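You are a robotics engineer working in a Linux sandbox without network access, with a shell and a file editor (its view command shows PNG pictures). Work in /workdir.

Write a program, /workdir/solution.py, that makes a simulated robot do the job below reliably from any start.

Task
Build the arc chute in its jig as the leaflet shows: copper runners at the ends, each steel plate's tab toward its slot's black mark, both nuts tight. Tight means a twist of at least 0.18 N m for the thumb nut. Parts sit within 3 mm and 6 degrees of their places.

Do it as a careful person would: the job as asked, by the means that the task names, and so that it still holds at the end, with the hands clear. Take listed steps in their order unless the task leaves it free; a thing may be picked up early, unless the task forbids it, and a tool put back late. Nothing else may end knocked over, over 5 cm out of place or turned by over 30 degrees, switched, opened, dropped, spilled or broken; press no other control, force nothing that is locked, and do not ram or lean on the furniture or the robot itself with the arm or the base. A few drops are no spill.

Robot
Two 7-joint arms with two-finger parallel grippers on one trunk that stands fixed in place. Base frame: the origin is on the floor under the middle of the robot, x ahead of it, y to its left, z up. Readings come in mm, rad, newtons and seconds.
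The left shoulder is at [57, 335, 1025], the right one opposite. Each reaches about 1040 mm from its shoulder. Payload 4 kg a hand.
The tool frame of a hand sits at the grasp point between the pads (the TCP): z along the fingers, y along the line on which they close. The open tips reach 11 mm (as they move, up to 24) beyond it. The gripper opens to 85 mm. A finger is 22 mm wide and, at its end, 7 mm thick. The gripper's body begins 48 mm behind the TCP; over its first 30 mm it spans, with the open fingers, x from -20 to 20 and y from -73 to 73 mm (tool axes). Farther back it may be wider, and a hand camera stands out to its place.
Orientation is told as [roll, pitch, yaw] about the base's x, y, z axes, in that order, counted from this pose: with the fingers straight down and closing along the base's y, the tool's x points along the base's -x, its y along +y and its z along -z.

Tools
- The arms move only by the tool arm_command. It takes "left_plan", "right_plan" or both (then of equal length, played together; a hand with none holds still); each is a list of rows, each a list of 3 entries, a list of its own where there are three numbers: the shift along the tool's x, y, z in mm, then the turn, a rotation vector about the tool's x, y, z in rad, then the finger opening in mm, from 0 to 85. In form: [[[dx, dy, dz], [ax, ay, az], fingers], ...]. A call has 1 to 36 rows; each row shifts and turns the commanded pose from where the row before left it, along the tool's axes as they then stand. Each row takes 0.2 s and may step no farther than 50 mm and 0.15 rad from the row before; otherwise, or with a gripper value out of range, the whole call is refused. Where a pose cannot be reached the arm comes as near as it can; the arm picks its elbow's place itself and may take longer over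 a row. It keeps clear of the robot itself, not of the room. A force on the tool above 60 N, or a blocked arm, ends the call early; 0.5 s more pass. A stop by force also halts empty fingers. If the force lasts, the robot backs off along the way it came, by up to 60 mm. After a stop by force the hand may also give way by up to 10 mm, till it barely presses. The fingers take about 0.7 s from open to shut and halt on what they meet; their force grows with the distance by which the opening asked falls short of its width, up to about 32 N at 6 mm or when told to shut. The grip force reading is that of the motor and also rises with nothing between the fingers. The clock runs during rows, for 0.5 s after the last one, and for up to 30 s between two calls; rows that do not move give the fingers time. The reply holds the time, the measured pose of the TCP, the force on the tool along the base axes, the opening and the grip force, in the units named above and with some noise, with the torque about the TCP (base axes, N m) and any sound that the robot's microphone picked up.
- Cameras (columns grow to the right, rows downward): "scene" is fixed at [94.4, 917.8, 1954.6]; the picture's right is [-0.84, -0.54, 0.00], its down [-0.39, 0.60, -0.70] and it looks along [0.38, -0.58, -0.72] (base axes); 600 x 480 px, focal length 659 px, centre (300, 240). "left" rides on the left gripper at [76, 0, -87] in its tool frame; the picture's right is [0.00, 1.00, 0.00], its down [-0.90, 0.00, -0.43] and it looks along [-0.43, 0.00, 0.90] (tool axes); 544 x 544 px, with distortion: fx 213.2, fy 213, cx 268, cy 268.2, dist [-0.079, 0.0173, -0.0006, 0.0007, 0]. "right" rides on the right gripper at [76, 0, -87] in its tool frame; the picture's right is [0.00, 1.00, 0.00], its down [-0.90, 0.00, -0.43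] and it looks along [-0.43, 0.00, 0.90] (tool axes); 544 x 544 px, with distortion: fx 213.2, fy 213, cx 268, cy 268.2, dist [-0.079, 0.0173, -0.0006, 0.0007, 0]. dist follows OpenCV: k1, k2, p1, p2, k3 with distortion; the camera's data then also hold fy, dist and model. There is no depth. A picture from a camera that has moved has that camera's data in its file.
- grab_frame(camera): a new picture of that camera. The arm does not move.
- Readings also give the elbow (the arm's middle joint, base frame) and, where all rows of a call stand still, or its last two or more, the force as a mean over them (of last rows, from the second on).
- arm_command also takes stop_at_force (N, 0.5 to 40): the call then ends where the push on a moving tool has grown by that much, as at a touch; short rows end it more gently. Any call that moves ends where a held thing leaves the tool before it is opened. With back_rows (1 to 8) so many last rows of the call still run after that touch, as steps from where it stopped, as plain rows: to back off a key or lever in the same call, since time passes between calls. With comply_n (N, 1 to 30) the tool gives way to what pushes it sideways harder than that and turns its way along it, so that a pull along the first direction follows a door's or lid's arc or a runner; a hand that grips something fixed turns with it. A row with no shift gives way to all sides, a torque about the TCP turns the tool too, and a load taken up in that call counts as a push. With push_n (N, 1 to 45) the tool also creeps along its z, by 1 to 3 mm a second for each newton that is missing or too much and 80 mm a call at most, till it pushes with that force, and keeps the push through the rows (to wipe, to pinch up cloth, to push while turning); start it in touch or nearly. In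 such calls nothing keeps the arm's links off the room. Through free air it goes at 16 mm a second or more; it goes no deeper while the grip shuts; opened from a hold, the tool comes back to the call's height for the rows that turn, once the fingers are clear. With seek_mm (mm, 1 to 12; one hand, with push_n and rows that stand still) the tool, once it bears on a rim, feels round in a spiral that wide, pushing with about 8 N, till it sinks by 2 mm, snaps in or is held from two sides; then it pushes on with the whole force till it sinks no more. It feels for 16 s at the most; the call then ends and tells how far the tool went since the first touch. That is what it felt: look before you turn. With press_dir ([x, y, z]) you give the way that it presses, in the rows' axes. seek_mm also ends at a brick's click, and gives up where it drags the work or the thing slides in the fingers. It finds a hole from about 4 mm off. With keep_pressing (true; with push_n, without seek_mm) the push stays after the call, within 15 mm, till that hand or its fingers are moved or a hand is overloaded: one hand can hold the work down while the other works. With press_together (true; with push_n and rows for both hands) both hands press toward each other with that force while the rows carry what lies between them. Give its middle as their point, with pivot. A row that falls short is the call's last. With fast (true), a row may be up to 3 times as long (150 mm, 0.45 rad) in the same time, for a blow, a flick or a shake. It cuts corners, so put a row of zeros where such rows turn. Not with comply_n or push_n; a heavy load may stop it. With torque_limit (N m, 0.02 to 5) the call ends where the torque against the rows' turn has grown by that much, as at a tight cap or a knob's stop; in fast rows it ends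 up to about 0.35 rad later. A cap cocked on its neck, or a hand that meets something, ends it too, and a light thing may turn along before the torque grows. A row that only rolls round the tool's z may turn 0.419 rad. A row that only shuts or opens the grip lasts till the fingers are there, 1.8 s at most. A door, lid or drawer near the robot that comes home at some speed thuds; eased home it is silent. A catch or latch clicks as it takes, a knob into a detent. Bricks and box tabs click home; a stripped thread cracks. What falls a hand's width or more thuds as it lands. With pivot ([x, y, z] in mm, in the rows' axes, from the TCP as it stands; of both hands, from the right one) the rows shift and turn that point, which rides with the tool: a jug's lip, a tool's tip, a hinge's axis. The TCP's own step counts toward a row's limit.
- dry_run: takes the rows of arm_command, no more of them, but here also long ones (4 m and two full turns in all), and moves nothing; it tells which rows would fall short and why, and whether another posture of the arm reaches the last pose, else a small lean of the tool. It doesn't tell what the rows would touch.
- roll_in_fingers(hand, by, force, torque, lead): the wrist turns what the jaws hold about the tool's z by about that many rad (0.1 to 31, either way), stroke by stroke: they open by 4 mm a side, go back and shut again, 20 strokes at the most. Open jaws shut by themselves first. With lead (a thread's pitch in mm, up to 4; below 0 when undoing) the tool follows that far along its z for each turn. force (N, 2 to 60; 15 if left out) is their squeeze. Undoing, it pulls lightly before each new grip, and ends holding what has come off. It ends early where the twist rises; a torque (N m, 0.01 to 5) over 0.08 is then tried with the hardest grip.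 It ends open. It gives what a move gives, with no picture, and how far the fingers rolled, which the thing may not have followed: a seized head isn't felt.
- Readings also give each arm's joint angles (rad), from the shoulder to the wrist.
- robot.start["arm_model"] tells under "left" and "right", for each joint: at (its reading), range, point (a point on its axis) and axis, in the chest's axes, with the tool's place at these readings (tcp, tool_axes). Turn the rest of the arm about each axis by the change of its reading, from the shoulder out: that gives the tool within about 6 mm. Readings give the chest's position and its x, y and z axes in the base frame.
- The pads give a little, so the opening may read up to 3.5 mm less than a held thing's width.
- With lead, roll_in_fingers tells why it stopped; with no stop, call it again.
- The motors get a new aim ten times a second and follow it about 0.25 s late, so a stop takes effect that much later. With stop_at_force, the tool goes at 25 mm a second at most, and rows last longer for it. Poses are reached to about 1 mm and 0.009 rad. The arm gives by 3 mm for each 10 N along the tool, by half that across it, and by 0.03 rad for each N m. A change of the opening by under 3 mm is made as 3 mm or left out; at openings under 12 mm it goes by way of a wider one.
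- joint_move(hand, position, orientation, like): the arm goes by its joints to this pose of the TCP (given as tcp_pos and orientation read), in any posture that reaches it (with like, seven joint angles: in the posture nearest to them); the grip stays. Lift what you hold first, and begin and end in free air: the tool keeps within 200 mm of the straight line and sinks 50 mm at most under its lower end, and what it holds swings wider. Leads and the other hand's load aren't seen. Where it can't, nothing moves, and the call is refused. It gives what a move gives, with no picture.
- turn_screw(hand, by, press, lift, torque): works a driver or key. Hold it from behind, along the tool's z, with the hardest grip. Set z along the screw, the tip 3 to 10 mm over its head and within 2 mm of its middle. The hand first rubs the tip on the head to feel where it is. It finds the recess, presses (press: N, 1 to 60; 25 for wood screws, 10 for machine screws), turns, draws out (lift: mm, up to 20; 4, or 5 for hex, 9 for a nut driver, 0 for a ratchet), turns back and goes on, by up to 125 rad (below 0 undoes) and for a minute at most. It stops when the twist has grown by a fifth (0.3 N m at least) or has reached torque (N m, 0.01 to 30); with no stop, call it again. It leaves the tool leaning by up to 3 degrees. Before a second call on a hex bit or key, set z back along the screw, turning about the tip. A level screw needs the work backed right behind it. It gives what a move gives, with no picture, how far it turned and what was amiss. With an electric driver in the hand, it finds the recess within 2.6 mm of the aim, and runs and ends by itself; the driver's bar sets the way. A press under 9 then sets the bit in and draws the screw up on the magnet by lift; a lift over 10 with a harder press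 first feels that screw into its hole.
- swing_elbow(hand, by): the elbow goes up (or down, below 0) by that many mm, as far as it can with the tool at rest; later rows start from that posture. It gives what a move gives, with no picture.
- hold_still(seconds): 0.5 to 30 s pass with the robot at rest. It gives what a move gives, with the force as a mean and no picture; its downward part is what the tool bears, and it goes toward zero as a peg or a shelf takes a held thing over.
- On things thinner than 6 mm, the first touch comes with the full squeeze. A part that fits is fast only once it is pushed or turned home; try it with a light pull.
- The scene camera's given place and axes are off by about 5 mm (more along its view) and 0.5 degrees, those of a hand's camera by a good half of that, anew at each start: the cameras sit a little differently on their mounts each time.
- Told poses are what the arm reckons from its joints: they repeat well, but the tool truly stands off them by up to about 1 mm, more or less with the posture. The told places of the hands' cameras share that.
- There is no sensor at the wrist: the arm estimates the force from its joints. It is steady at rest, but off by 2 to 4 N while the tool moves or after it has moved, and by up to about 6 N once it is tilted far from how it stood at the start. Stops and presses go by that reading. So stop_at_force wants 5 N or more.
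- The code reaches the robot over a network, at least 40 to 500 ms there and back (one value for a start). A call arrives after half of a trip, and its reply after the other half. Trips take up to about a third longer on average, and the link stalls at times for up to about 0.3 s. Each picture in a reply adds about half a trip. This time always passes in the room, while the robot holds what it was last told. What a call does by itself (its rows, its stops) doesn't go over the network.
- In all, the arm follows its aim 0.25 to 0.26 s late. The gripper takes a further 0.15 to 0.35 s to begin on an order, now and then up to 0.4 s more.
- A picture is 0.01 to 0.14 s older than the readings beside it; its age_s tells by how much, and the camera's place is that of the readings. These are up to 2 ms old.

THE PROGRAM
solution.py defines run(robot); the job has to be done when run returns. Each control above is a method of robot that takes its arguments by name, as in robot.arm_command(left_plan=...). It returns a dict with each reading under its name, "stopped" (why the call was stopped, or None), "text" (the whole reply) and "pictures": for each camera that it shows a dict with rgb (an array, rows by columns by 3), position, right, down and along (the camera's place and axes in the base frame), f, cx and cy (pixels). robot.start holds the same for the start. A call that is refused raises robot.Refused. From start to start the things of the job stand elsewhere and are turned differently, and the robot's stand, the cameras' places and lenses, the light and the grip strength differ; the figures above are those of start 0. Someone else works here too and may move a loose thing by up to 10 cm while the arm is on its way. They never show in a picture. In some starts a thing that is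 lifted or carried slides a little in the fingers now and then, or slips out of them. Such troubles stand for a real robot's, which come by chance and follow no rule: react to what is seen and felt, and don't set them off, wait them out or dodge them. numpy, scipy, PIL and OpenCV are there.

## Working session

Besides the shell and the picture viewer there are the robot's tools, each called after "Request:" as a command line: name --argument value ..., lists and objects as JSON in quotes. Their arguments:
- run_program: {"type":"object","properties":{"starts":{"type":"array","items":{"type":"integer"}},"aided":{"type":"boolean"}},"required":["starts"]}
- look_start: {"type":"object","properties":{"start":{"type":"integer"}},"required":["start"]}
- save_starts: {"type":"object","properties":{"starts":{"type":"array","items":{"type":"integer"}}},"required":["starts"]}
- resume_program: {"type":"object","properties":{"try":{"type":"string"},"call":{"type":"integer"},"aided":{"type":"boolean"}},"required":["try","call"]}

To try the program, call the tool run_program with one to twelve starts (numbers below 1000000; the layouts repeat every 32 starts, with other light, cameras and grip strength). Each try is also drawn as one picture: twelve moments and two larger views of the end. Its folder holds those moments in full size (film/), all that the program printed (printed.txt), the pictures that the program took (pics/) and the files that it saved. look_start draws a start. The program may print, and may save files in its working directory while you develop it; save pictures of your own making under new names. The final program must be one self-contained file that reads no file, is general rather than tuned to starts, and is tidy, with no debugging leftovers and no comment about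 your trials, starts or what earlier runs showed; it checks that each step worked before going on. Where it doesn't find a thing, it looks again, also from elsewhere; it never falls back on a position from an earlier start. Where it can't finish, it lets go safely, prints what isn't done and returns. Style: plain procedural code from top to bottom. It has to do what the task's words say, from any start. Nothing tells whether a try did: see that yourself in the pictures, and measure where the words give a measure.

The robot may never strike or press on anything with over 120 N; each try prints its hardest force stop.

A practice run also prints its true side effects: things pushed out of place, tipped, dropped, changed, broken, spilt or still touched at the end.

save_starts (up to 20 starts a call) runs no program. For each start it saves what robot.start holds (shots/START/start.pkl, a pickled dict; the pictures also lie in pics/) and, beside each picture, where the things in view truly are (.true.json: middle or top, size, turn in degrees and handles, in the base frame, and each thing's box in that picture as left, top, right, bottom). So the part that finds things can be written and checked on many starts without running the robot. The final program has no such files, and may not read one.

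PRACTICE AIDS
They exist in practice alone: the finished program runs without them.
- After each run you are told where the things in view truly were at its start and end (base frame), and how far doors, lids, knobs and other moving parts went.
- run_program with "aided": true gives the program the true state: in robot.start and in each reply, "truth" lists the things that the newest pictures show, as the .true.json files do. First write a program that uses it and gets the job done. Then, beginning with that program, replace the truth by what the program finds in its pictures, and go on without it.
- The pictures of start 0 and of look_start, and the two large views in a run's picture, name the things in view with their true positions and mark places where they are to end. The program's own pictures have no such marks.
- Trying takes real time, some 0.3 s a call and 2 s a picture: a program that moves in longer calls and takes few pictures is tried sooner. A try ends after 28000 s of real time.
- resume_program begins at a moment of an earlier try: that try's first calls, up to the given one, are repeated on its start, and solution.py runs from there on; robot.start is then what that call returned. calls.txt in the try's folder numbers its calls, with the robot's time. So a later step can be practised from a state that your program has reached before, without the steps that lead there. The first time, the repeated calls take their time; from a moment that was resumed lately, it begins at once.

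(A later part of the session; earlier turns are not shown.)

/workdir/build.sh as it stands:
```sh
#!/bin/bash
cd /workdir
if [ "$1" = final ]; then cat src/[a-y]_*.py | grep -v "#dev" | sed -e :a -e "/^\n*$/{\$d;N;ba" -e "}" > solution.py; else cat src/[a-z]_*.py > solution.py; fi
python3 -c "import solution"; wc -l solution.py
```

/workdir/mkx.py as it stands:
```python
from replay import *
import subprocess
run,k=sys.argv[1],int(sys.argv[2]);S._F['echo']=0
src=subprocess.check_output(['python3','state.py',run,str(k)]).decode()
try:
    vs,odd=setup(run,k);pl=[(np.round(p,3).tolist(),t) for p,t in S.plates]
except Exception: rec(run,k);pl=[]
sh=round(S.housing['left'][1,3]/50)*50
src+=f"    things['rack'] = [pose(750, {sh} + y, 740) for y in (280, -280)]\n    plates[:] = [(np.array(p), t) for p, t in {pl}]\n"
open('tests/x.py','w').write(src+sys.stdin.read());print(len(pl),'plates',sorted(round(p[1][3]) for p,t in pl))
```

```bash
cd /workdir/src; wc -l *.py; cat d_move.py
```

```text
  106 a_base.py
  142 b_see.py
  179 c_find.py
  280 d_move.py
   90 e_plates.py
  341 f_stack.py
  133 g_lost.py
  222 h_recover.py
   78 y_run.py
   50 z_dev.py
 1621 total
# ---------------------------------------------------------------- moving

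def move(robot, hand, *targets, width=None, step=35.0, rest=0, **guard):
    """Sets the fingers, then takes the hand through these poses. Tells whether it got there without a stop."""
    still = [[0, 0, 0], [0, 0, 0]]
    rows, last = [still] * (width is not None), aim[hand]
    if width is not None:
        opening[hand], holding[hand] = width, False
    for target in targets:
        start = last
        turn = Rotation.from_matrix(start[:3, :3].T @ target[:3, :3]).magnitude()
        count = int(max(norm(target[:3, 3] - start[:3, 3]) / step, turn / 0.14)) + 1
        for k in range(1, count + 1):
            change = inv(last) @ between(start, target, k / count)
            rows.append([change[:3, 3].tolist(), Rotation.from_matrix(change[:3, :3]).as_rotvec().tolist()])
            last = last @ change
    rows = [[*row, float(opening[hand])] for row in rows + [still] * rest]
    for first in range(0, len(rows), 36):
        reading.update(robot.arm_command(**{hand + "_plan": rows[first:first + 36]}, **guard))
        if reading["stopped"]:
            break
    # The rows are relative, so the tally of the commanded pose is drawn toward the measured one.
    aim[hand] = between(last, tool(hand), 1.0 if reading["stopped"] or "push_n" in guard else 0.6)
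    return not reading["stopped"]


def grip(robot, hand, width):
    move(robot, hand, width=width)


def seize(robot, hand, width=0):
    grip(robot, hand, width)
    holding[hand] = True


def check_hold():
    stop = reading["stopped"] or ""
    for hand in SIDE:
        empty = reading[hand + "_width"] < opening[hand] + 0.9 or "left the tool" in stop and f"{hand} hand" in stop
        if holding[hand] and empty:
            raise Lost(hand)


def reach_for(robot, hand, *targets, **options):
    """A move through free air, with the part still in the fingers if there is one. Returns how far it fell short."""
    for way in (targets, targets[-1:]):
        free = move(robot, hand, *way, **options)
        check_hold()
        if not free:
            raise Unfinished(f"the {hand} arm was stopped on its way: {reading['stopped']}")
        short = norm(tool(hand)[:3, 3] - targets[-1][:3, 3])
        if short < 1.5:
            break
    return short


def stretch(hand, target):
    """The way from the shoulder to the wrist for this pose of the tool."""
    return placed(target, (0, 0, -310)) - reading["chest position"] - np.array([57, 335 * SIDE[hand], 0])


def attitude(hand, target):
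    """Azimuth and lean of a tool pose, the azimuth counted the way round that this wrist can turn."""
    middle = -45 * SIDE[hand]
    return np.array([middle + wrapped(heading(target) - middle), np.degrees(np.arcsin(target[2, 0]))])


def reachable(hand, target):
    arm = stretch(hand, target)
    twist = attitude(hand, target)[0] - np.degrees(np.arctan2(arm[1], arm[0]))
    return 300 < norm(arm) < REACH and abs(twist) < 155


def drawn_in(hand, target):
    """This pose, shifted level toward the shoulder as far as the reach demands."""
    arm = stretch(hand, target)
    spare = min(np.sqrt(REACH ** 2 - arm[2] ** 2) / norm(arm[:2]) - 1, 0)
    return pose(*spare * arm[:2]) @ target


def lookout(hand, x, y):
    return leaning(x, y * SIDE[hand], BENCH + 340, 0, 25)


def unwind(robot, hand, x, y):
    """Takes an arm by its joints to a lookout and into its best posture, from which it drifts as it works."""
    target = lookout(hand, x, y)
    move(robot, hand, drawn_in(hand, raised(aim[hand], max(target[2, 3] - aim[hand][2, 3], 0))))
    reading.update(robot.joint_move(hand=hand, position=target[:3, 3].tolist(),
                                    orientation=[0, np.radians(25), np.pi], like=POSTURE))
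    aim[hand] = tool(hand)


def route(hand, target, height, lane):
    """Poses that lead up to this height, across no farther out than the lane, and down to the target."""
    start, end = (raised(frame, max(height - frame[2, 3], 0)) for frame in (aim[hand], target))
    ends = [np.r_[min(frame[0, 3], lane), frame[1:3, 3], attitude(hand, frame)] for frame in (start, end)]
    count = int(max(abs(ends[1] - ends[0]) / [140, 140, 140, 30, 30])) + 1
    across = [drawn_in(hand, leaning(*values)) for values in np.linspace(*ends, count + 1)]
    far = norm(target[:2, 3] - start[:2, 3]) > 30 or count > 1
    return [start, *(across if far else []), end, target]


def travel(robot, hand, target, height=CARRY + 25, lane=740.0, **options):
    """Follows the route to a target; an arm that falls short goes again from its best posture."""
    for _ in range(2):
        if reach_for(robot, hand, *route(hand, target, height, lane), **options) < 8:
            return
        LOG("NOTE short", target, reading[hand + "_joint angles"], [v for k, v in reading.items() if "reach" in k][-1:])  #dev
        unwind(robot, hand, *LOOKOUTS[0])
        height = max(height, CARRY + 100)
    raise Unfinished(f"the {hand} arm could not reach a place")


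def park(robot, hand, x=470, y=450):
    """Takes the empty hand up and out of the way."""
    travel(robot, hand, lookout(hand, x, y), width=85)
    if np.abs(np.array(reading[hand + "_joint angles"]) - POSTURE).max() > 0.8:
        unwind(robot, hand, x, y)


def survey(robot, wanted, attempt=0):
    """Looks over the bench with both hands, on each attempt from elsewhere, and notes where these things lie."""
    for hand in SIDE:
        park(robot, hand, *LOOKOUTS[attempt % len(LOOKOUTS)])
    surveyed[:] = [look(robot, hand) for hand in SIDE]
    for kind in wanted:
        things[kind] = find(surveyed, kind, 2 if kind in ("rack", "nut") else 1)


def touching(spot, azimuth, lean, width):
    """The tool pose that sets the lowest edge of the finger tips on a spot."""
    return leaning(*spot, azimuth, lean) @ pose(11 * np.sign(lean), 0, -tip_reach(width))


def press(robot, hand, spot, azimuth, lean, width, above=22):
    """Presses down on a spot with the finger tips. Returns how far over the spot they met something."""
    touch = touching(spot, azimuth, lean, width)
    travel(robot, hand, raised(touch, above), touch[2, 3] + 35, width=width)
    for force in (8, 12, 20):
        move(robot, hand, raised(touch, -7), step=3, stop_at_force=force)
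        height = tool(hand)[2, 3] - touch[2, 3]
        LOG("pressed", spot, True, height)  #dev
        if height < 2.5:
            break
    reach_for(robot, hand, raised(touch, above + 23))
    return height


# ---------------------------------------------------------------- keeping clear

@functools.cache
def hand_points(width):
    """Points on the outside of a hand, in the tool frame: fingers, knuckles, body and camera."""
    tip, half = tip_reach(width), width / 2
    blocks = [((-11, 11), (half, half + 7), (tip - 5, tip)), ((-11, 11), (half, half + 13.5), (tip - 32, tip - 6)),
              ((-14, 14), (half, half + 22), (tip - 44, tip - 36)), ((-14, 14), (half, half + 31), (-48, tip - 45)),
              ((-20, 20), (0, max(half + 31, 62)), (-85, -52)), ((-58, 42), (0, 40), (-125, -85)),
              ((-42, 42), (0, 42), (-240, -125)), ((63, 100), (0, 25), (-165, -85))]
    faces = []
    for spans in blocks:
        step = 6 if spans[2][1] > -80 else 14
        axes = [np.linspace(low, high, int((high - low) / step) + 2) for low, high in spans]
        grid = np.stack(np.meshgrid(*axes, indexing="ij"), axis=-1)
        faces += [grid[0], grid[-1], grid[:, -1], grid[:, :, -1]]
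    points = np.unique(np.vstack([face.reshape(-1, 3) for face in faces]), axis=0)
    return np.vstack([points, points * [1, -1, 1]])


def hull(kind):
    """Points on the outside of a part, in its own frame."""
    return np.array(list(itertools.product(np.linspace(-0.5, 0.5, 17), (-0.5, 0, 0.5), (0, 1)))) * SIZE[kind]


def boxes_of(kind, frame):
    """Boxes that hold a thing, each as the pose of its underside's middle and its extents."""
    length, width, height = SIZE[kind]
    if kind == "leaflet":
        return [(frame, (length, width, 10)),
                (frame @ pose(-length / 2 - 6, pitch=27) @ pose(20), (40, width + 12, height + 50))]
    if kind == "rack":
        return [(frame, (length, width, RACK_FLOOR + 1)), (frame, (52, 146, 24))]
    if kind == "jig":
        return [(frame, (56, 192, HOUSING_TOP)), *((frame @ pose(0, y), (6, 6, STUD_TIP)) for y in (STUD, -STUD)),
                *((frame @ pose(0, y), (76, 32, 25)) for y in (92, -92)), (frame, (length, width, SLOT_FLOOR))]
    return [(frame, SIZE[kind])]


def obstacles(ignoring=None):
    """Boxes round all that is known to stand on the bench, each as the pose of its middle and its half extents."""
    boxes = [box for kind in things for frame in things[kind] if frame is not ignoring for box in boxes_of(kind, frame)]
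    boxes += stacked
    for plate, tab in plates:
        boxes += [(plate, (44, 2, 62)), (plate @ pose(13 * tab), (14, 2, 78))]
    return [(frame @ pose(z=size[2] / 2), np.array(size) / 2) for frame, size in boxes]


def clearance(points, boxes):
    """The least distance from these points to the boxes, up to 15; negative inside one."""
    least, low, high = 15.0, points.min(axis=0), points.max(axis=0)
    for frame, half in boxes:
        span = abs(frame[:3, :3]) @ half + max(least, 0)
        if np.all((low < frame[:3, 3] + span) & (high > frame[:3, 3] - span)):
            beyond = abs((points[points[:, 2] < frame[2, 3] + span[2]] - frame[:3, 3]) @ frame[:3, :3]) - half
            least = np.min(norm(np.maximum(beyond, 0), axis=1) + np.minimum(beyond.max(axis=1), 0), initial=least)
    return least


def bare_bench(points):
    """How much bare bench the survey shows round each of these places."""
    room = distance_transform_edt(from_above(surveyed, 0)["bench"]) * CELL
    cells = ((points[..., :2] - GRID[0, 0]) / CELL).reshape(-1, 2).T
    return map_coordinates(room, cells, order=0).reshape(points.shape[:-1])


def barest_place(hand):
    """The place near the hand with the most bare bench round it."""
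    places = np.array([(x, y * SIDE[hand], BENCH) for x in range(550, 670, 10) for y in range(-80, 560, 10)])
    return places[np.argmax(np.minimum(bare_bench(places), 100) - 0.03 * norm(places - aim[hand][:3, 3], axis=1))]


def turning_spot(hand, holds):
    """A bare place beside the jig where the hand has room for these poses, which are counted from that place."""
    side, boxes = SIDE[hand], obstacles()
    wish = placed(housing[hand], (-110, 190 * side, 0))
    places = np.array([(x, y, BENCH) for x in range(520, 680, 10) for y in range(-600, 601, 10)])
    swept = np.vstack([placed(hold, hand_points(6)) for hold in holds])
    for place in sorted(places[bare_bench(places) > 34], key=lambda place: norm(place - wish)):
        if (side * place[1] > side * wish[1] - 150
                and all(reachable(hand, pose(*place) @ raised(hold, 60)) for hold in holds)
                and clearance(swept + place, boxes) > 12):
            return pose(*place)
    raise Unfinished("there is no free place on the bench for turning a part")


def put_down(robot, hand):
    """Lowers whatever the hand holds on to the bare bench and lets go of it."""
    azimuth, lean = attitude(hand, aim[hand])
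    spot = leaning(*barest_place(hand), azimuth, lean) @ pose(z=-13)
    travel(robot, hand, raised(spot, 100), CARRY + 90)
    move(robot, hand, raised(spot, 8), step=4, stop_at_force=8)
    grip(robot, hand, min(reading[hand + "_width"] + 20, 85))
    reach_for(robot, hand, raised(aim[hand], 70), step=15)


def rake(robot, body, ignoring=None):
    """Pushes a thing that the fingers cannot get round toward the bare bench. Tells whether there was a way.

    body holds points on the thing's outside.
    """
    middle, sides, yaw = cv2.minAreaRect(np.float32(body[:, :2]))
    own = [(pose(*middle, BENCH, yaw), np.array([*np.array(sides) / 2, body[:, 2].max() - BENCH]))]
    body = np.maximum(body, [-np.inf, -np.inf, BENCH + 3])
    boxes, shares, fingers = obstacles(ignoring), np.linspace(0, 1, 9), hand_points(10)
    pushes = [(placed(pose(*middle, BENCH, yaw + 90 * side), (sides[side % 2] / 2, 0, 0)),
               placed(pose(yaw=yaw + 90 * side + slant), (-length, 0, 0)))
              for side in range(4) for slant in (0, 18, -18, 35, -35) for length in (60, 100)]
    ends = np.array([body + shift for _, shift in pushes])
    merit = np.minimum(bare_bench(ends), 30).mean(axis=1) - 0.1 * abs(ends[..., 0].mean(axis=1) - 610)
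    for edge, shift in (pushes[k] for k in np.argsort(-merit)):
        room = min(clearance(body + share * shift, boxes) for share in shares)
        if room < min(clearance(body, boxes), 3) - 2 or not 550 < middle[0] + shift[0] < max(middle[0], 720):
            continue
        for lean, gap, azimuth, hand in itertools.product((20, 30, 40), (18, 30), range(-180, 180, 30), SIDE):
            start = touching(edge - gap * shift / norm(shift), azimuth, lean, 10)
            end = touching(edge + shift, azimuth, lean, 10)
            sweep = [between(start, end, share) for share in shares]
            way = [raised(start, 100), raised(start, 45), *sweep, raised(end, 60)]
            if (all(reachable(hand, frame) and clearance(placed(frame, fingers), boxes) > 3 for frame in way)
                    and clearance(placed(start, fingers), own) > 4):
                LOG("NOTE rake", edge, shift, hand, azimuth, lean, gap)  #dev
                park(robot, OTHER[hand])
                travel(robot, hand, way[1], width=10)
                move(robot, hand, raised(start, -4), step=3, stop_at_force=8)
                move(robot, hand, end @ inv(start) @ aim[hand], step=4, push_n=5, press_dir=(-start[2, :3]).tolist())
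                reach_for(robot, hand, pose(*-0.1 * shift) @ way[-1], step=15)
                return True
    return False
```

```bash
cd /workdir/src; cat h_recover.py y_run.py
```

```text
# ---------------------------------------------------------------- picking up a fallen plate

# From where a hand looks at a place: how far ahead of it and aside, and the fingers' lean.
STANDPOINTS = ((-20, 140, 25), (30, 60, 30), (30, -30, 30), (-20, -140, 25), (-120, -70, 40), (-130, 40, 40))


def search_plate(robot, tab, near, home):
    """Looks at a place from several sides for a fallen plate. Returns its pose, or None."""
    hand = "left" if near[1] > 0 else "right"
    x, y = np.clip(near[0], 600, 760), np.clip(near[1], -520, 520)
    park(robot, OTHER[hand])
    views = []
    for ahead, aside, lean in STANDPOINTS:
        spot = leaning(x + ahead, y + aside * SIDE[hand], CARRY + 25, 0, lean)
        travel(robot, hand, drawn_in(hand, spot), lane=800, width=85, rest=1)
        views.append(look(robot, hand))
    plate, score = locate_plate(views, tab, (x, y), home)
    LOG("found", plate @ pose(*PLATE_MIDDLE), score)  #dev
    return plate if score > 0.9 else None


def plate_grips(plate, tab):
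    """Ways to pinch a loose plate: cost, tool pose at the tips, the plate's axis and point between them, its span."""
    edges = [(0, (0, 0, z), 44) for z in (28, 18, 10, 40, 52)] + [(2, (-18.5, 0, 31), 62)]
    faces = [(1, (x * side, 0, z), 2) for x, z in ((13, 53), (0, 52), (14, 36), (17, 10)) for side in (1, -1)]
    for (axis, middle, span), sense, swing in itertools.product(edges + faces, (1, -1), range(-56, 57, 8)):
        closing = sense * plate[:3, axis]
        if abs(closing[2]) > 0.75:
            continue
        down = closing * closing[2] - [0, 0, 1]
        along = Rotation.from_rotvec(closing * swing, degrees=True).apply(down / norm(down))
        frame = np.eye(4)
        frame[:3] = np.column_stack([np.cross(closing, along), closing, along, placed(plate, middle)])
        cost = 40 + 0.2 * abs(swing) + 0.2 * norm(middle - PLATE_MIDDLE)
        if axis == 1:
            if placed(inv(frame) @ plate, plate_outline(tab))[:, 2].min() > -32:
                yield cost, frame @ pose(z=10), axis, middle, span
            continue
        slant = np.arccos(min(abs(along @ plate[:3, 1]), 1))
        # Slanted fingers meet the plate with one edge of their tips only.
        lead = 11 * (slant > 0.1)
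        frame = frame @ pose(-lead * np.sign((frame[:3, 0] @ plate[:3, 1]) * (along @ plate[:3, 1])))
        middle = placed(inv(plate), frame[:3, 3]) * [1, 0, 1]
        direct = axis == 0 and middle[2] < 30 and slant < 0.45
        for overlap, extra in ((7, 0), (3.5, 4), (1, 8)):
            if slant < (0.9 if overlap > 1 else 0.5):
                depth = (overlap - (11 - lead) * np.sin(slant)) / np.cos(slant)
                yield cost - 35 * direct + extra + 20 * slant, frame @ pose(z=depth), axis, middle, span


def plan_pickup(plate, tab, margin):
    """The best of these ways that a hand can reach with this margin to all else; None if there is none."""
    best, least, boxes = None, np.inf, obstacles()
    for cost, tips, axis, middle, span in sorted(plate_grips(plate, tab), key=lambda way: way[0]):
        for hand, gap in itertools.product(SIDE, (7, 3.5)):
            width = min(span + 2 * gap, 85)
            hold = tips @ pose(z=-tip_reach(width))
            total = cost + (7 - gap) + norm(stretch(hand, hold)) / 100
            back = hold @ pose(z=-45)
            way = [hold @ pose(z=-2.5), back, raised(hold, 30), raised(hold, LOW), raised(back, 40), raised(back, 90)]
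            if total > least or not all(reachable(hand, frame) for frame in (hold, way[3], way[5])):
                continue
            outside = hand_points(width)
            floor = placed(way[0], outside)[:, 2] - BENCH + np.where(outside[:, 2] > 0, 5, -3)
            room = floor.min()
            for frame in way:
                room = min(room, clearance(placed(frame, outside), boxes)) if room > margin else room
            total += 6 * max(5 - room, 0)
            if room > margin and total < least:
                least, best = total, (hand, hold, width, axis, middle, span)
    LOG("pickup", least, best)  #dev
    return best


def hand_over(robot, hand, held, tab):
    """Passes a plate, held by its edges, to the other hand. Returns that hand and the plate's pose in it, or None."""
    other, side = OTHER[hand], SIDE[hand]
    meeting = [pose(610, housing[hand][1, 3], BENCH + LOW, 0, 0, 45 * side) @ pose(yaw=yaw) for yaw in (0, 180)]
    plate = min(meeting, key=lambda frame: (frame @ inv(held))[2, 2])
    travel(robot, hand, plate @ inv(held), CARRY - 30, 620)
    plate = plate @ pose(yaw=180 * (tab == 0 and plate[0, 0] < 0))
    hold = plate @ pinch(pose(), tab, 180 * (plate[0, 0] < 0), 30)
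    travel(robot, other, hold @ pose(z=-60), width=30)
    move(robot, other, hold, step=5, stop_at_force=12)
    if norm(tool(other)[:3, 3] - hold[:3, 3]) < 3:
        grip(robot, other, 0)
    holding[other] = opening[other] == 0 and 0.9 < reading[other + "_width"] < 4
    if not holding[other]:
        reach_for(robot, other, hold @ pose(z=-60), width=30)
        park(robot, other)
        return None
    held = squared(inv(tool(other)) @ plate, 1, (0, 0, 65))
    grip(robot, hand, 62)
    reach_for(robot, hand, aim[hand] @ pose(z=-70))
    park(robot, hand, *LOOKOUTS[0])
    reach_for(robot, other, pose(*plate[:2, 3], BENCH + LOW, 180 * (plate[0, 0] < 0)) @ inv(held))
    watch(robot, hand)
    return other, held


def lay_flat(robot, hand, held, tab, by_faces):
    """Lays the held plate on the barest place near the hand."""
    azimuth = np.clip(attitude(hand, aim[hand])[0] * SIDE[hand], -135, 90) * SIDE[hand]
    hold = leaning(0, 0, 0, azimuth, 0) @ pose(roll=20 * by_faces)
    corners = placed(hold @ held, plate_outline(tab))
    lowest = min(corners[:, 2].min(), placed(hold, hand_points(round(reading[hand + "_width"])))[:, 2].min())
    hold = pose(*barest_place(hand) - [*corners[:, :2].mean(axis=0), lowest]) @ hold
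    travel(robot, hand, raised(hold, 15), hold[2, 3] + LOW + 25, 650)
    move(robot, hand, raised(hold, 1), step=3, stop_at_force=6)
    grip(robot, hand, min(reading[hand + "_width"] + 25, 85))
    reach_for(robot, hand, raised(aim[hand], 70), step=15)


def make_room(robot, place):
    """Moves the loose part that crowds this place most to another; tells whether there was one."""
    parts = [(norm(np.maximum(abs(placed(inv(frame), place)[:2]) - np.array(SIZE[kind][:2]) / 2, 0)), kind, frame)
             for kind in (*SEAT, "nut") for frame in things[kind]]
    for gap, kind, frame in sorted(parts, key=lambda part: part[0]):
        grasped = gap < 70 and grasp(robot, kind, frame, 0, False)
        if grasped:
            hand, held, _ = grasped
            lay_down(robot, hand, kind, held, 0, place)
            return True
    return False


def pick_up(robot, plate, tab, plan):
    """Pinches a fallen plate and passes it on as hand_over does, or else lays it flat for a better grip."""
    hand, hold, width, axis, middle, span = plan
    park(robot, OTHER[hand])
    travel(robot, hand, hold @ pose(z=-45), width=width)
    if move(robot, hand, hold @ pose(z=-8), step=5, stop_at_force=12):
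        move(robot, hand, hold @ pose(z=3), step=1.5, stop_at_force=8)
    LOG("touched", inv(hold) @ tool(hand))  #dev
    # A hard squeeze would push the plate's edges out from between the very tips.
    seize(robot, hand, max(span - 4, 0))
    check_hold()
    held = squared(inv(tool(hand)) @ plate, axis, middle)
    reach_for(robot, hand, raised(aim[hand], 30), raised(aim[hand], LOW), step=10)
    fit_to_pass = axis == 0 and middle[2] < 30 and abs(held[0, 2]) > 0.9 and abs(reading[hand + "_width"] - span) < 2.5
    passed = fit_to_pass and hand_over(robot, hand, held, tab)
    if passed:
        return passed
    lay_flat(robot, hand, held, tab, axis == 1)
    raise Lost(hand)


def recover_plate(robot, tab, near, home):
    """Finds a fallen plate, round a place or farther off, and takes it up. Returns the hand and its pose in that."""
    misses = 0
    for _ in range(14):
        aside = (0, 0, 0, -220, 220, -440, 440)[misses % 7]
        survey(robot, LOOSE)
        plate = search_plate(robot, tab, (690, near[1] + aside) if aside else near, home)
        misses += 1
        if plate is None:
            if not aside:
                make_room(robot, near)
            continue
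        place = placed(plate, PLATE_MIDDLE)
        if plate[2, 2] > 0.98 and abs(plate[0, 0]) > 0.95 and clearance(place[None], obstacles()) > 12:
            hand = "left" if place[1] > 0 else "right"
            watch(robot, OTHER[hand])
            return hand, take_plate(robot, hand, plate, tab)
        plan = plan_pickup(plate, tab, 4)
        freed = plan is None and make_room(robot, place)
        if not freed:
            plan = plan or plan_pickup(plate, tab, 1)
            stubborn = plan is None or sum(norm(place - earlier) < 12 for earlier in pinched) > 1
            freed = stubborn and rake(robot, placed(plate, outline([plate_outline(tab)], step=7.0)[0]))
        if freed:
            near, misses = place, 0
        elif plan:
            pinched.append(place)
            return pick_up(robot, plate, tab, plan)
    raise Unfinished("a plate that had slipped from the fingers could not be found or got at")


def fit_plate(robot, hand, plate, place, mark):
    """Brings a plate from its rack into a slot, and picks it up again if it slips."""
    tab, near = abs(mark), None
    for _ in range(14):
        try:
            if near is None:
                watch(robot, OTHER[hand])
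                held = take_plate(robot, hand, plate, tab)
            else:
                hand, held = recover_plate(robot, tab, near, plate)
            if held[0, 0] * mark < 0:
                held = turn_plate(robot, hand, held)
            insert_plate(robot, hand, held, place, mark)
        except Lost as lost:
            hand = lost.args[0]
            LOG("LOST", tool(hand))  #dev
        near = tool(hand)[:3, 3]
        at_slot = norm(near[:2] - seat_of(hand, place, mark)[:2, 3]) < 45
        for free in SIDE:
            if holding[free]:
                grip(robot, free, 6 if reading[free + "_width"] < 4 else 85)
        reach_for(robot, hand, raised(aim[hand], 32), step=15)
        if at_slot and seated(robot, hand, place, mark):
            plates.append((seat_of(hand, place, mark), tab))
            return
    raise Unfinished("a plate kept slipping from the fingers")


def fit_plates(robot, marks):
    """Puts in the runners, then the plates whose marks face the robot, then the others."""
    for mark, hands in ((0, ("right", "left")), (-1, ("left", "right")), (1, ("right", "left"))):
        places = [place for place, found in zip(SLOTS, marks) if found == mark]
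        for hand in hands:
            side, middle = SIDE[hand], housing[hand][1, 3]
            stock = [plate for plate, tab in plates if tab == abs(mark) and side * (plate[1, 3] - middle) > 130]
            for plate in sorted(stock, key=lambda plate: side * plate[1, 3])[:len(places)]:
                place = max(places, key=lambda place: side * place)
                places.remove(place)
                plates[:] = [entry for entry in plates if entry[0] is not plate]
                fit_plate(robot, hand, plate, place, mark)
        if places:
            raise Unfinished("there are too few plates in the racks")


# ---------------------------------------------------------------- the job

def study(robot, hand, wide):
    """Calibrates a hand's camera on the jig. Returns the slots' marks, the rack on that side and its plates."""
    side, jig, close = SIDE[hand], things["jig"][0], []
    for spot, width in (((-35, 0, 165, 0, 35), 85), ((-10, 20 * side, 165, -90 * side, 35), 85),
                        ((-25, 170 * side, 155, -90 * side, 57), 30)):
        travel(robot, hand, jig @ leaning(*spot), width=width, rest=1)
        close.append(look(robot, hand))
    housing[hand] = calibrate(close + [wide], jig)
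    rough = max(things["rack"], key=lambda frame: side * frame[1, 3])
    for aside in (150, 130, 170):
        travel(robot, hand, rough @ leaning(-30, aside * side, 165, 0, 30), width=85, rest=1)
        view = look(robot, hand)
        rack = refine(view, rack_edges(side), rough)
        stock = [] if rack is None else read_rack(view, rack)
        LOG("stock", hand, rack, housing[hand], [tab for _, tab in stock])  #dev
        if sorted(tab for _, tab in stock) == [0] + [1] * 6:
            return read_marks(close[1], housing[hand]), rack, stock
    raise Unfinished(f"the plates in the {hand} rack could not be made out")


def prepare(robot):
    """Finds the jig, the racks and their plates, and returns the slots' marks."""
    trouble = Unfinished("the jig and its racks were not found")
    for attempt in range(len(LOOKOUTS)):
        survey(robot, ("jig", "rack", *LOOSE), attempt)
        if not things["jig"] or len(things["rack"]) < 2:
            continue
        try:
            marks, racks, stocks = zip(*(study(robot, hand, wide) for hand, wide in zip(SIDE, surveyed)))
        except Unfinished as unclear:
            trouble = unclear
            continue
        if marks[0] == marks[1]:
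            things.update(rack=list(racks), jig=[housing["left"]])
            plates[:] = stocks[0] + stocks[1]
            return marks[0]
    raise trouble


def withdraw(robot):
    """Lays down what a hand may still hold, and takes both hands clear."""
    for hand in SIDE:
        try:
            if holding[hand] and reading[hand + "_width"] > opening[hand] + 0.9:
                put_down(robot, hand)
            holding[hand] = False
            park(robot, hand)
        except (Unfinished, Lost, robot.Refused):
            print(f"The {hand} hand could not be taken clear.")


def run(robot):
    reading.update(robot.start)
    for hand in SIDE:
        aim[hand], opening[hand], holding[hand] = tool(hand), 85, False
    steps = ["runners and plates", *SEAT, "nuts"]
    try:
        for hand in SIDE:
            unwind(robot, hand, *LOOKOUTS[0])
        fit_plates(robot, prepare(robot))
        for kind in SEAT:
            steps.pop(0)
            stack(robot, kind)
        steps.pop(0)
        for side in SIDE.values():
            start_nut(robot, STUD * side)
        loose = [hand for hand in SIDE if not fasten(robot, hand)]
        if loose:
            raise Unfinished(f"the {' and the '.join(loose)} nut could not be made tight")
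        print("The arc chute is built and both nuts are tight.")
    except (Unfinished, Lost, robot.Refused) as trouble:
        print(f"Stopped because {trouble}. Not done: {', '.join(steps)}.")
        LOG("UNFINISHED", trouble)  #dev
    withdraw(robot)
```

```bash
cd /workdir/src; cat a_base.py; cat z_dev.py; ls /workdir; ls -d /workdir/*/045* 2>/dev/null; cat mkx.py; cat mk.sh build.sh
```

```text
"""Builds the arc chute in its jig: runners, plates, hood, filter, grille and thumb nuts.

Lengths are in mm and angles in degrees unless a name says otherwise. A pose is a 4 x 4 matrix.
"""
import functools
import itertools

import cv2
import numpy as np
from numpy.linalg import inv, norm
from scipy.ndimage import distance_transform_edt, map_coordinates
from scipy.optimize import least_squares
from scipy.spatial.transform import Rotation

SIDE = {"left": 1, "right": -1}
OTHER = {"left": "right", "right": "left"}

BENCH = 740.0
# Heights over the bench.
HOUSING_TOP, SLOT_FLOOR, STUD_TIP, RACK_FLOOR = 53.0, 12.0, 127.0, 5.0
# Places along the housing and along a rack, from their middles.
STUD = 83.0
SLOTS = np.arange(-65.0, 66, 10)
RACK_SLOTS = np.arange(-66.0, 67, 22)
# Extents in a thing's own frame, whose origin is the middle of its underside.
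SIZE = {"hood": (192, 56, 39), "filter": (192, 52, 8), "grille": (192, 56, 12), "nut": (27, 27, 16),
        "nut on rim": (16, 27, 27), "jig": (84, 260, 53), "rack": (59, 184, 83), "leaflet": (193, 420, 265)}
LOOSE = ("hood", "filter", "grille", "nut", "leaflet")
CARRY = BENCH + STUD_TIP + 14  # nothing that travels comes lower than this
REACH = 718.0                  # from the shoulder to the wrist

POSTURE = [0.1, 0.4, 0, 1.4, 0, 0.9, 0]  # joint angles with the elbow up and room to turn either way
LOOKOUTS = ((510, 270), (620, 420), (640, 180), (470, 420))  # from where the left hand looks over the bench

reading = {}   # the robot's latest readings
aim = {}       # hand: its commanded pose
opening = {}   # hand: its commanded opening
holding = {}   # hand: whether it has shut on a part
mount = {}     # hand: its camera's pose in the tool frame
gains = {}     # hand: its camera's white balance
housing = {}   # hand: the housing's pose as that arm reckons it
things = {}    # kind: the poses of the things of that kind that lie on the bench
plates = []    # the plates that stand in a rack or in the housing, each as (pose, 1), a runner as (pose, 0)
stacked = []   # the parts that are seated on the studs, each as its pose and its extents
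pinched = []   # where the fingers have gone for a fallen plate
surveyed = []  # the latest views over the whole bench


class Unfinished(Exception):
    """A step of the job could not be done."""


class Lost(Exception):
    """The hand that is named no longer holds its part."""

    def __str__(self):
        return f"a part left the {self.args[0]} hand"


# ---------------------------------------------------------------- poses

def pose(x=0.0, y=0.0, z=0.0, yaw=0.0, pitch=0.0, roll=0.0):
    result = np.eye(4)
    result[:3, :3] = Rotation.from_euler("ZYX", [yaw, pitch, roll], degrees=True).as_matrix()
    result[:3, 3] = x, y, z
    return result


def placed(frame, points):
    return np.asarray(points, float) @ frame[:3, :3].T + frame[:3, 3]


def heading(frame):
    return np.degrees(np.arctan2(frame[1, 0], frame[0, 0]))


def wrapped(angle, period=360):
    return (angle + period / 2) % period - period / 2


def leaning(x, y, z, azimuth, lean):
    """A tool pose with the camera toward azimuth and the fingers leaning that way."""
    return pose(x, y, z, azimuth, -lean, 180)


def raised(frame, height):
    return pose(z=height) @ frame


def between(start, end, share):
    turn = Rotation.from_matrix(start[:3, :3].T @ end[:3, :3]).as_rotvec()
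    result = start + share * (end - start)
    result[:3, :3] = start[:3, :3] @ Rotation.from_rotvec(share * turn).as_matrix()
    return result


def tool(hand):
    roll, pitch, yaw = np.degrees(reading[hand + "_orientation"])
    return pose(*reading[hand + "_tcp_pos"], yaw, pitch, roll) @ pose(pitch=180)


def tip_reach(width):
    """How far the finger tips stand beyond the TCP at this opening."""
    return 24 - 13 * (57.15 - np.sqrt(57.15 ** 2 - (width / 2 - 4.9) ** 2)) / 14.1




import pickle as _pk, traceback as _tb
_F = {}
def _fmt(a):
    if isinstance(a, np.ndarray) and a.shape == (4, 4):
        return "<%.1f %.1f %.1f | %.1f %.1f %.1f>" % (*a[:3, 3], *Rotation.from_matrix(a[:3, :3]).as_euler("ZYX", degrees=True))
    if isinstance(a, (float, np.floating)): return "%.2f" % a
    if isinstance(a, (list, tuple, np.ndarray)): return "[" + " ".join(_fmt(x) for x in a) + "]"
    return str(a)
def LOG(*a):
    if "f" in _F: print("#", *[_fmt(x) for x in a], file=_F["f"], flush=True)
    elif _F.get("echo"): print("#", *[_fmt(x) for x in a])
class _Rec:
    def __init__(s, robot): s.r = robot; s.start = robot.start; s.Refused = robot.Refused; s.n = 0; s.k = 0
    def __getattr__(s, name):
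        def call(**k):
            fake = False
            if name == "arm_command" and _F.get("drop") is not None:
                key = "left_plan" if "left_plan" in k else "right_plan"; rows = k[key]
                if rows[-1][2] == 0 and _F.get("lo", 0) < reading[key[:-5] + "_width"] < _F.get("hi", 4) and "stop_at_force" not in k:
                    for i, row in enumerate(rows):
                        _F["drop"] -= norm(row[0])
                        if _F["drop"] < 0:
                            rows = (rows + [[[0, 0, 0], [0, 0, 0], 0.0]] * 4)[:i + 4]
                            k[key] = rows[:i] + [[a, b, reading[key[:-5] + "_width"] + 4] for a, b, _ in rows[i:]] + [[[0, 0, 0], [0, 0, 0], 0.0]] * 3
                            _F["drop"] = None; LOG("SABOTAGE"); fake = True; break
            r = getattr(s.r, name)(**k); s.n += 1
            if fake: r["stopped"] = "the held thing left the tool (dev) " + key[:-5] + " hand"
            odd = {a: b for a, b in r.items() if not a.startswith(("left_", "right_", "chest", "taken", "stopped in", "the left tool", "the right tool", "left joints", "right joints")) and a not in ("stopped", "text", "clock", "pictures", "truth")}
            if odd: LOG("odd", str(odd)[:250])
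            st = [f.name for f in _tb.extract_stack()[:-1]]; st = st[st.index("run") + 2:] if "run" in st else st
            st = ">".join(x for x in st if x not in ("move", "look", "<listcomp>"))
            if name == "grab_frame":
                h = k["camera"]; p = dict(r["pictures"][h]); p["rgb"] = cv2.imencode(".png", p["rgb"])[1]
                _pk.dump(dict(pic=p, hand=h, truth=r.get("truth"), reading={a: b for a, b in reading.items() if a not in ("pictures", "truth", "arm_model")},
                              mount=dict(mount), gains=dict(gains), housing=dict(housing), where=st), open(f"p{s.k:03d}.pkl", "wb"))
                print(s.n, f"PIC p{s.k:03d}", h, st, file=_F["f"], flush=True); s.k += 1
            else:
                h = k.get("hand") or ("left" if "left_plan" in k else "right")
                if h + "_tcp_pos" in r and name != "hold_still":
                    o = np.degrees(r[h + "_orientation"]); T = pose(*r[h + "_tcp_pos"], o[2], o[1], o[0]) @ pose(pitch=180)
                    print(s.n, "t%.0f" % r["clock"], h[0], st, _fmt(T), "w", r[h + "_width"], "F", r[h + "_ft_force"], "Tz", r[h + "_wrist_torque"][2], "J" + ",".join("%.1f" % q for q in r[h + "_joint angles"]), r.get("heard") or "", "STOP " + r["stopped"][:90] if r["stopped"] else "", file=_F["f"], flush=True)
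            return r
        return call
_run = run
def run(robot):
    _F["f"] = open("log.txt", "w")
    try: _run(_Rec(robot))
    except Exception: print(_tb.format_exc()[-100:]); LOG(_tb.format_exc())
build.sh
cam.py
cases.py
data.py
dev.py
dig.sh
e1.py
ed.py
g.py
kin.py
lib0.py
lib1.py
loc.py
mk.sh
mkx.py
ortho.py
pics
pk.py
plans.py
rep.py
replay.py
runs
sheet.py
shots
solution.py
src
src_v1
src_v2
src_v3
src_v4
src_v5
src_v6
src_v7
start0
state.py
t1.py
t10.py
t11.py
t12.py
t13.py
t14.py
t15.py
t2.py
t3.py
t4.py
t5.py
t6.py
t7.py
t8.py
t9.py
tests
truth.pkl
v
/workdir/runs/045_start136
/workdir/runs/045_start137
/workdir/runs/045_start138
/workdir/runs/045_start139
/workdir/runs/045_start140
/workdir/runs/045_start141
/workdir/runs/045_start142
/workdir/runs/045_start143cat: mkx.py: No such file or directory
cat: mk.sh: No such file or directory
cat: build.sh: No such file or directory
```

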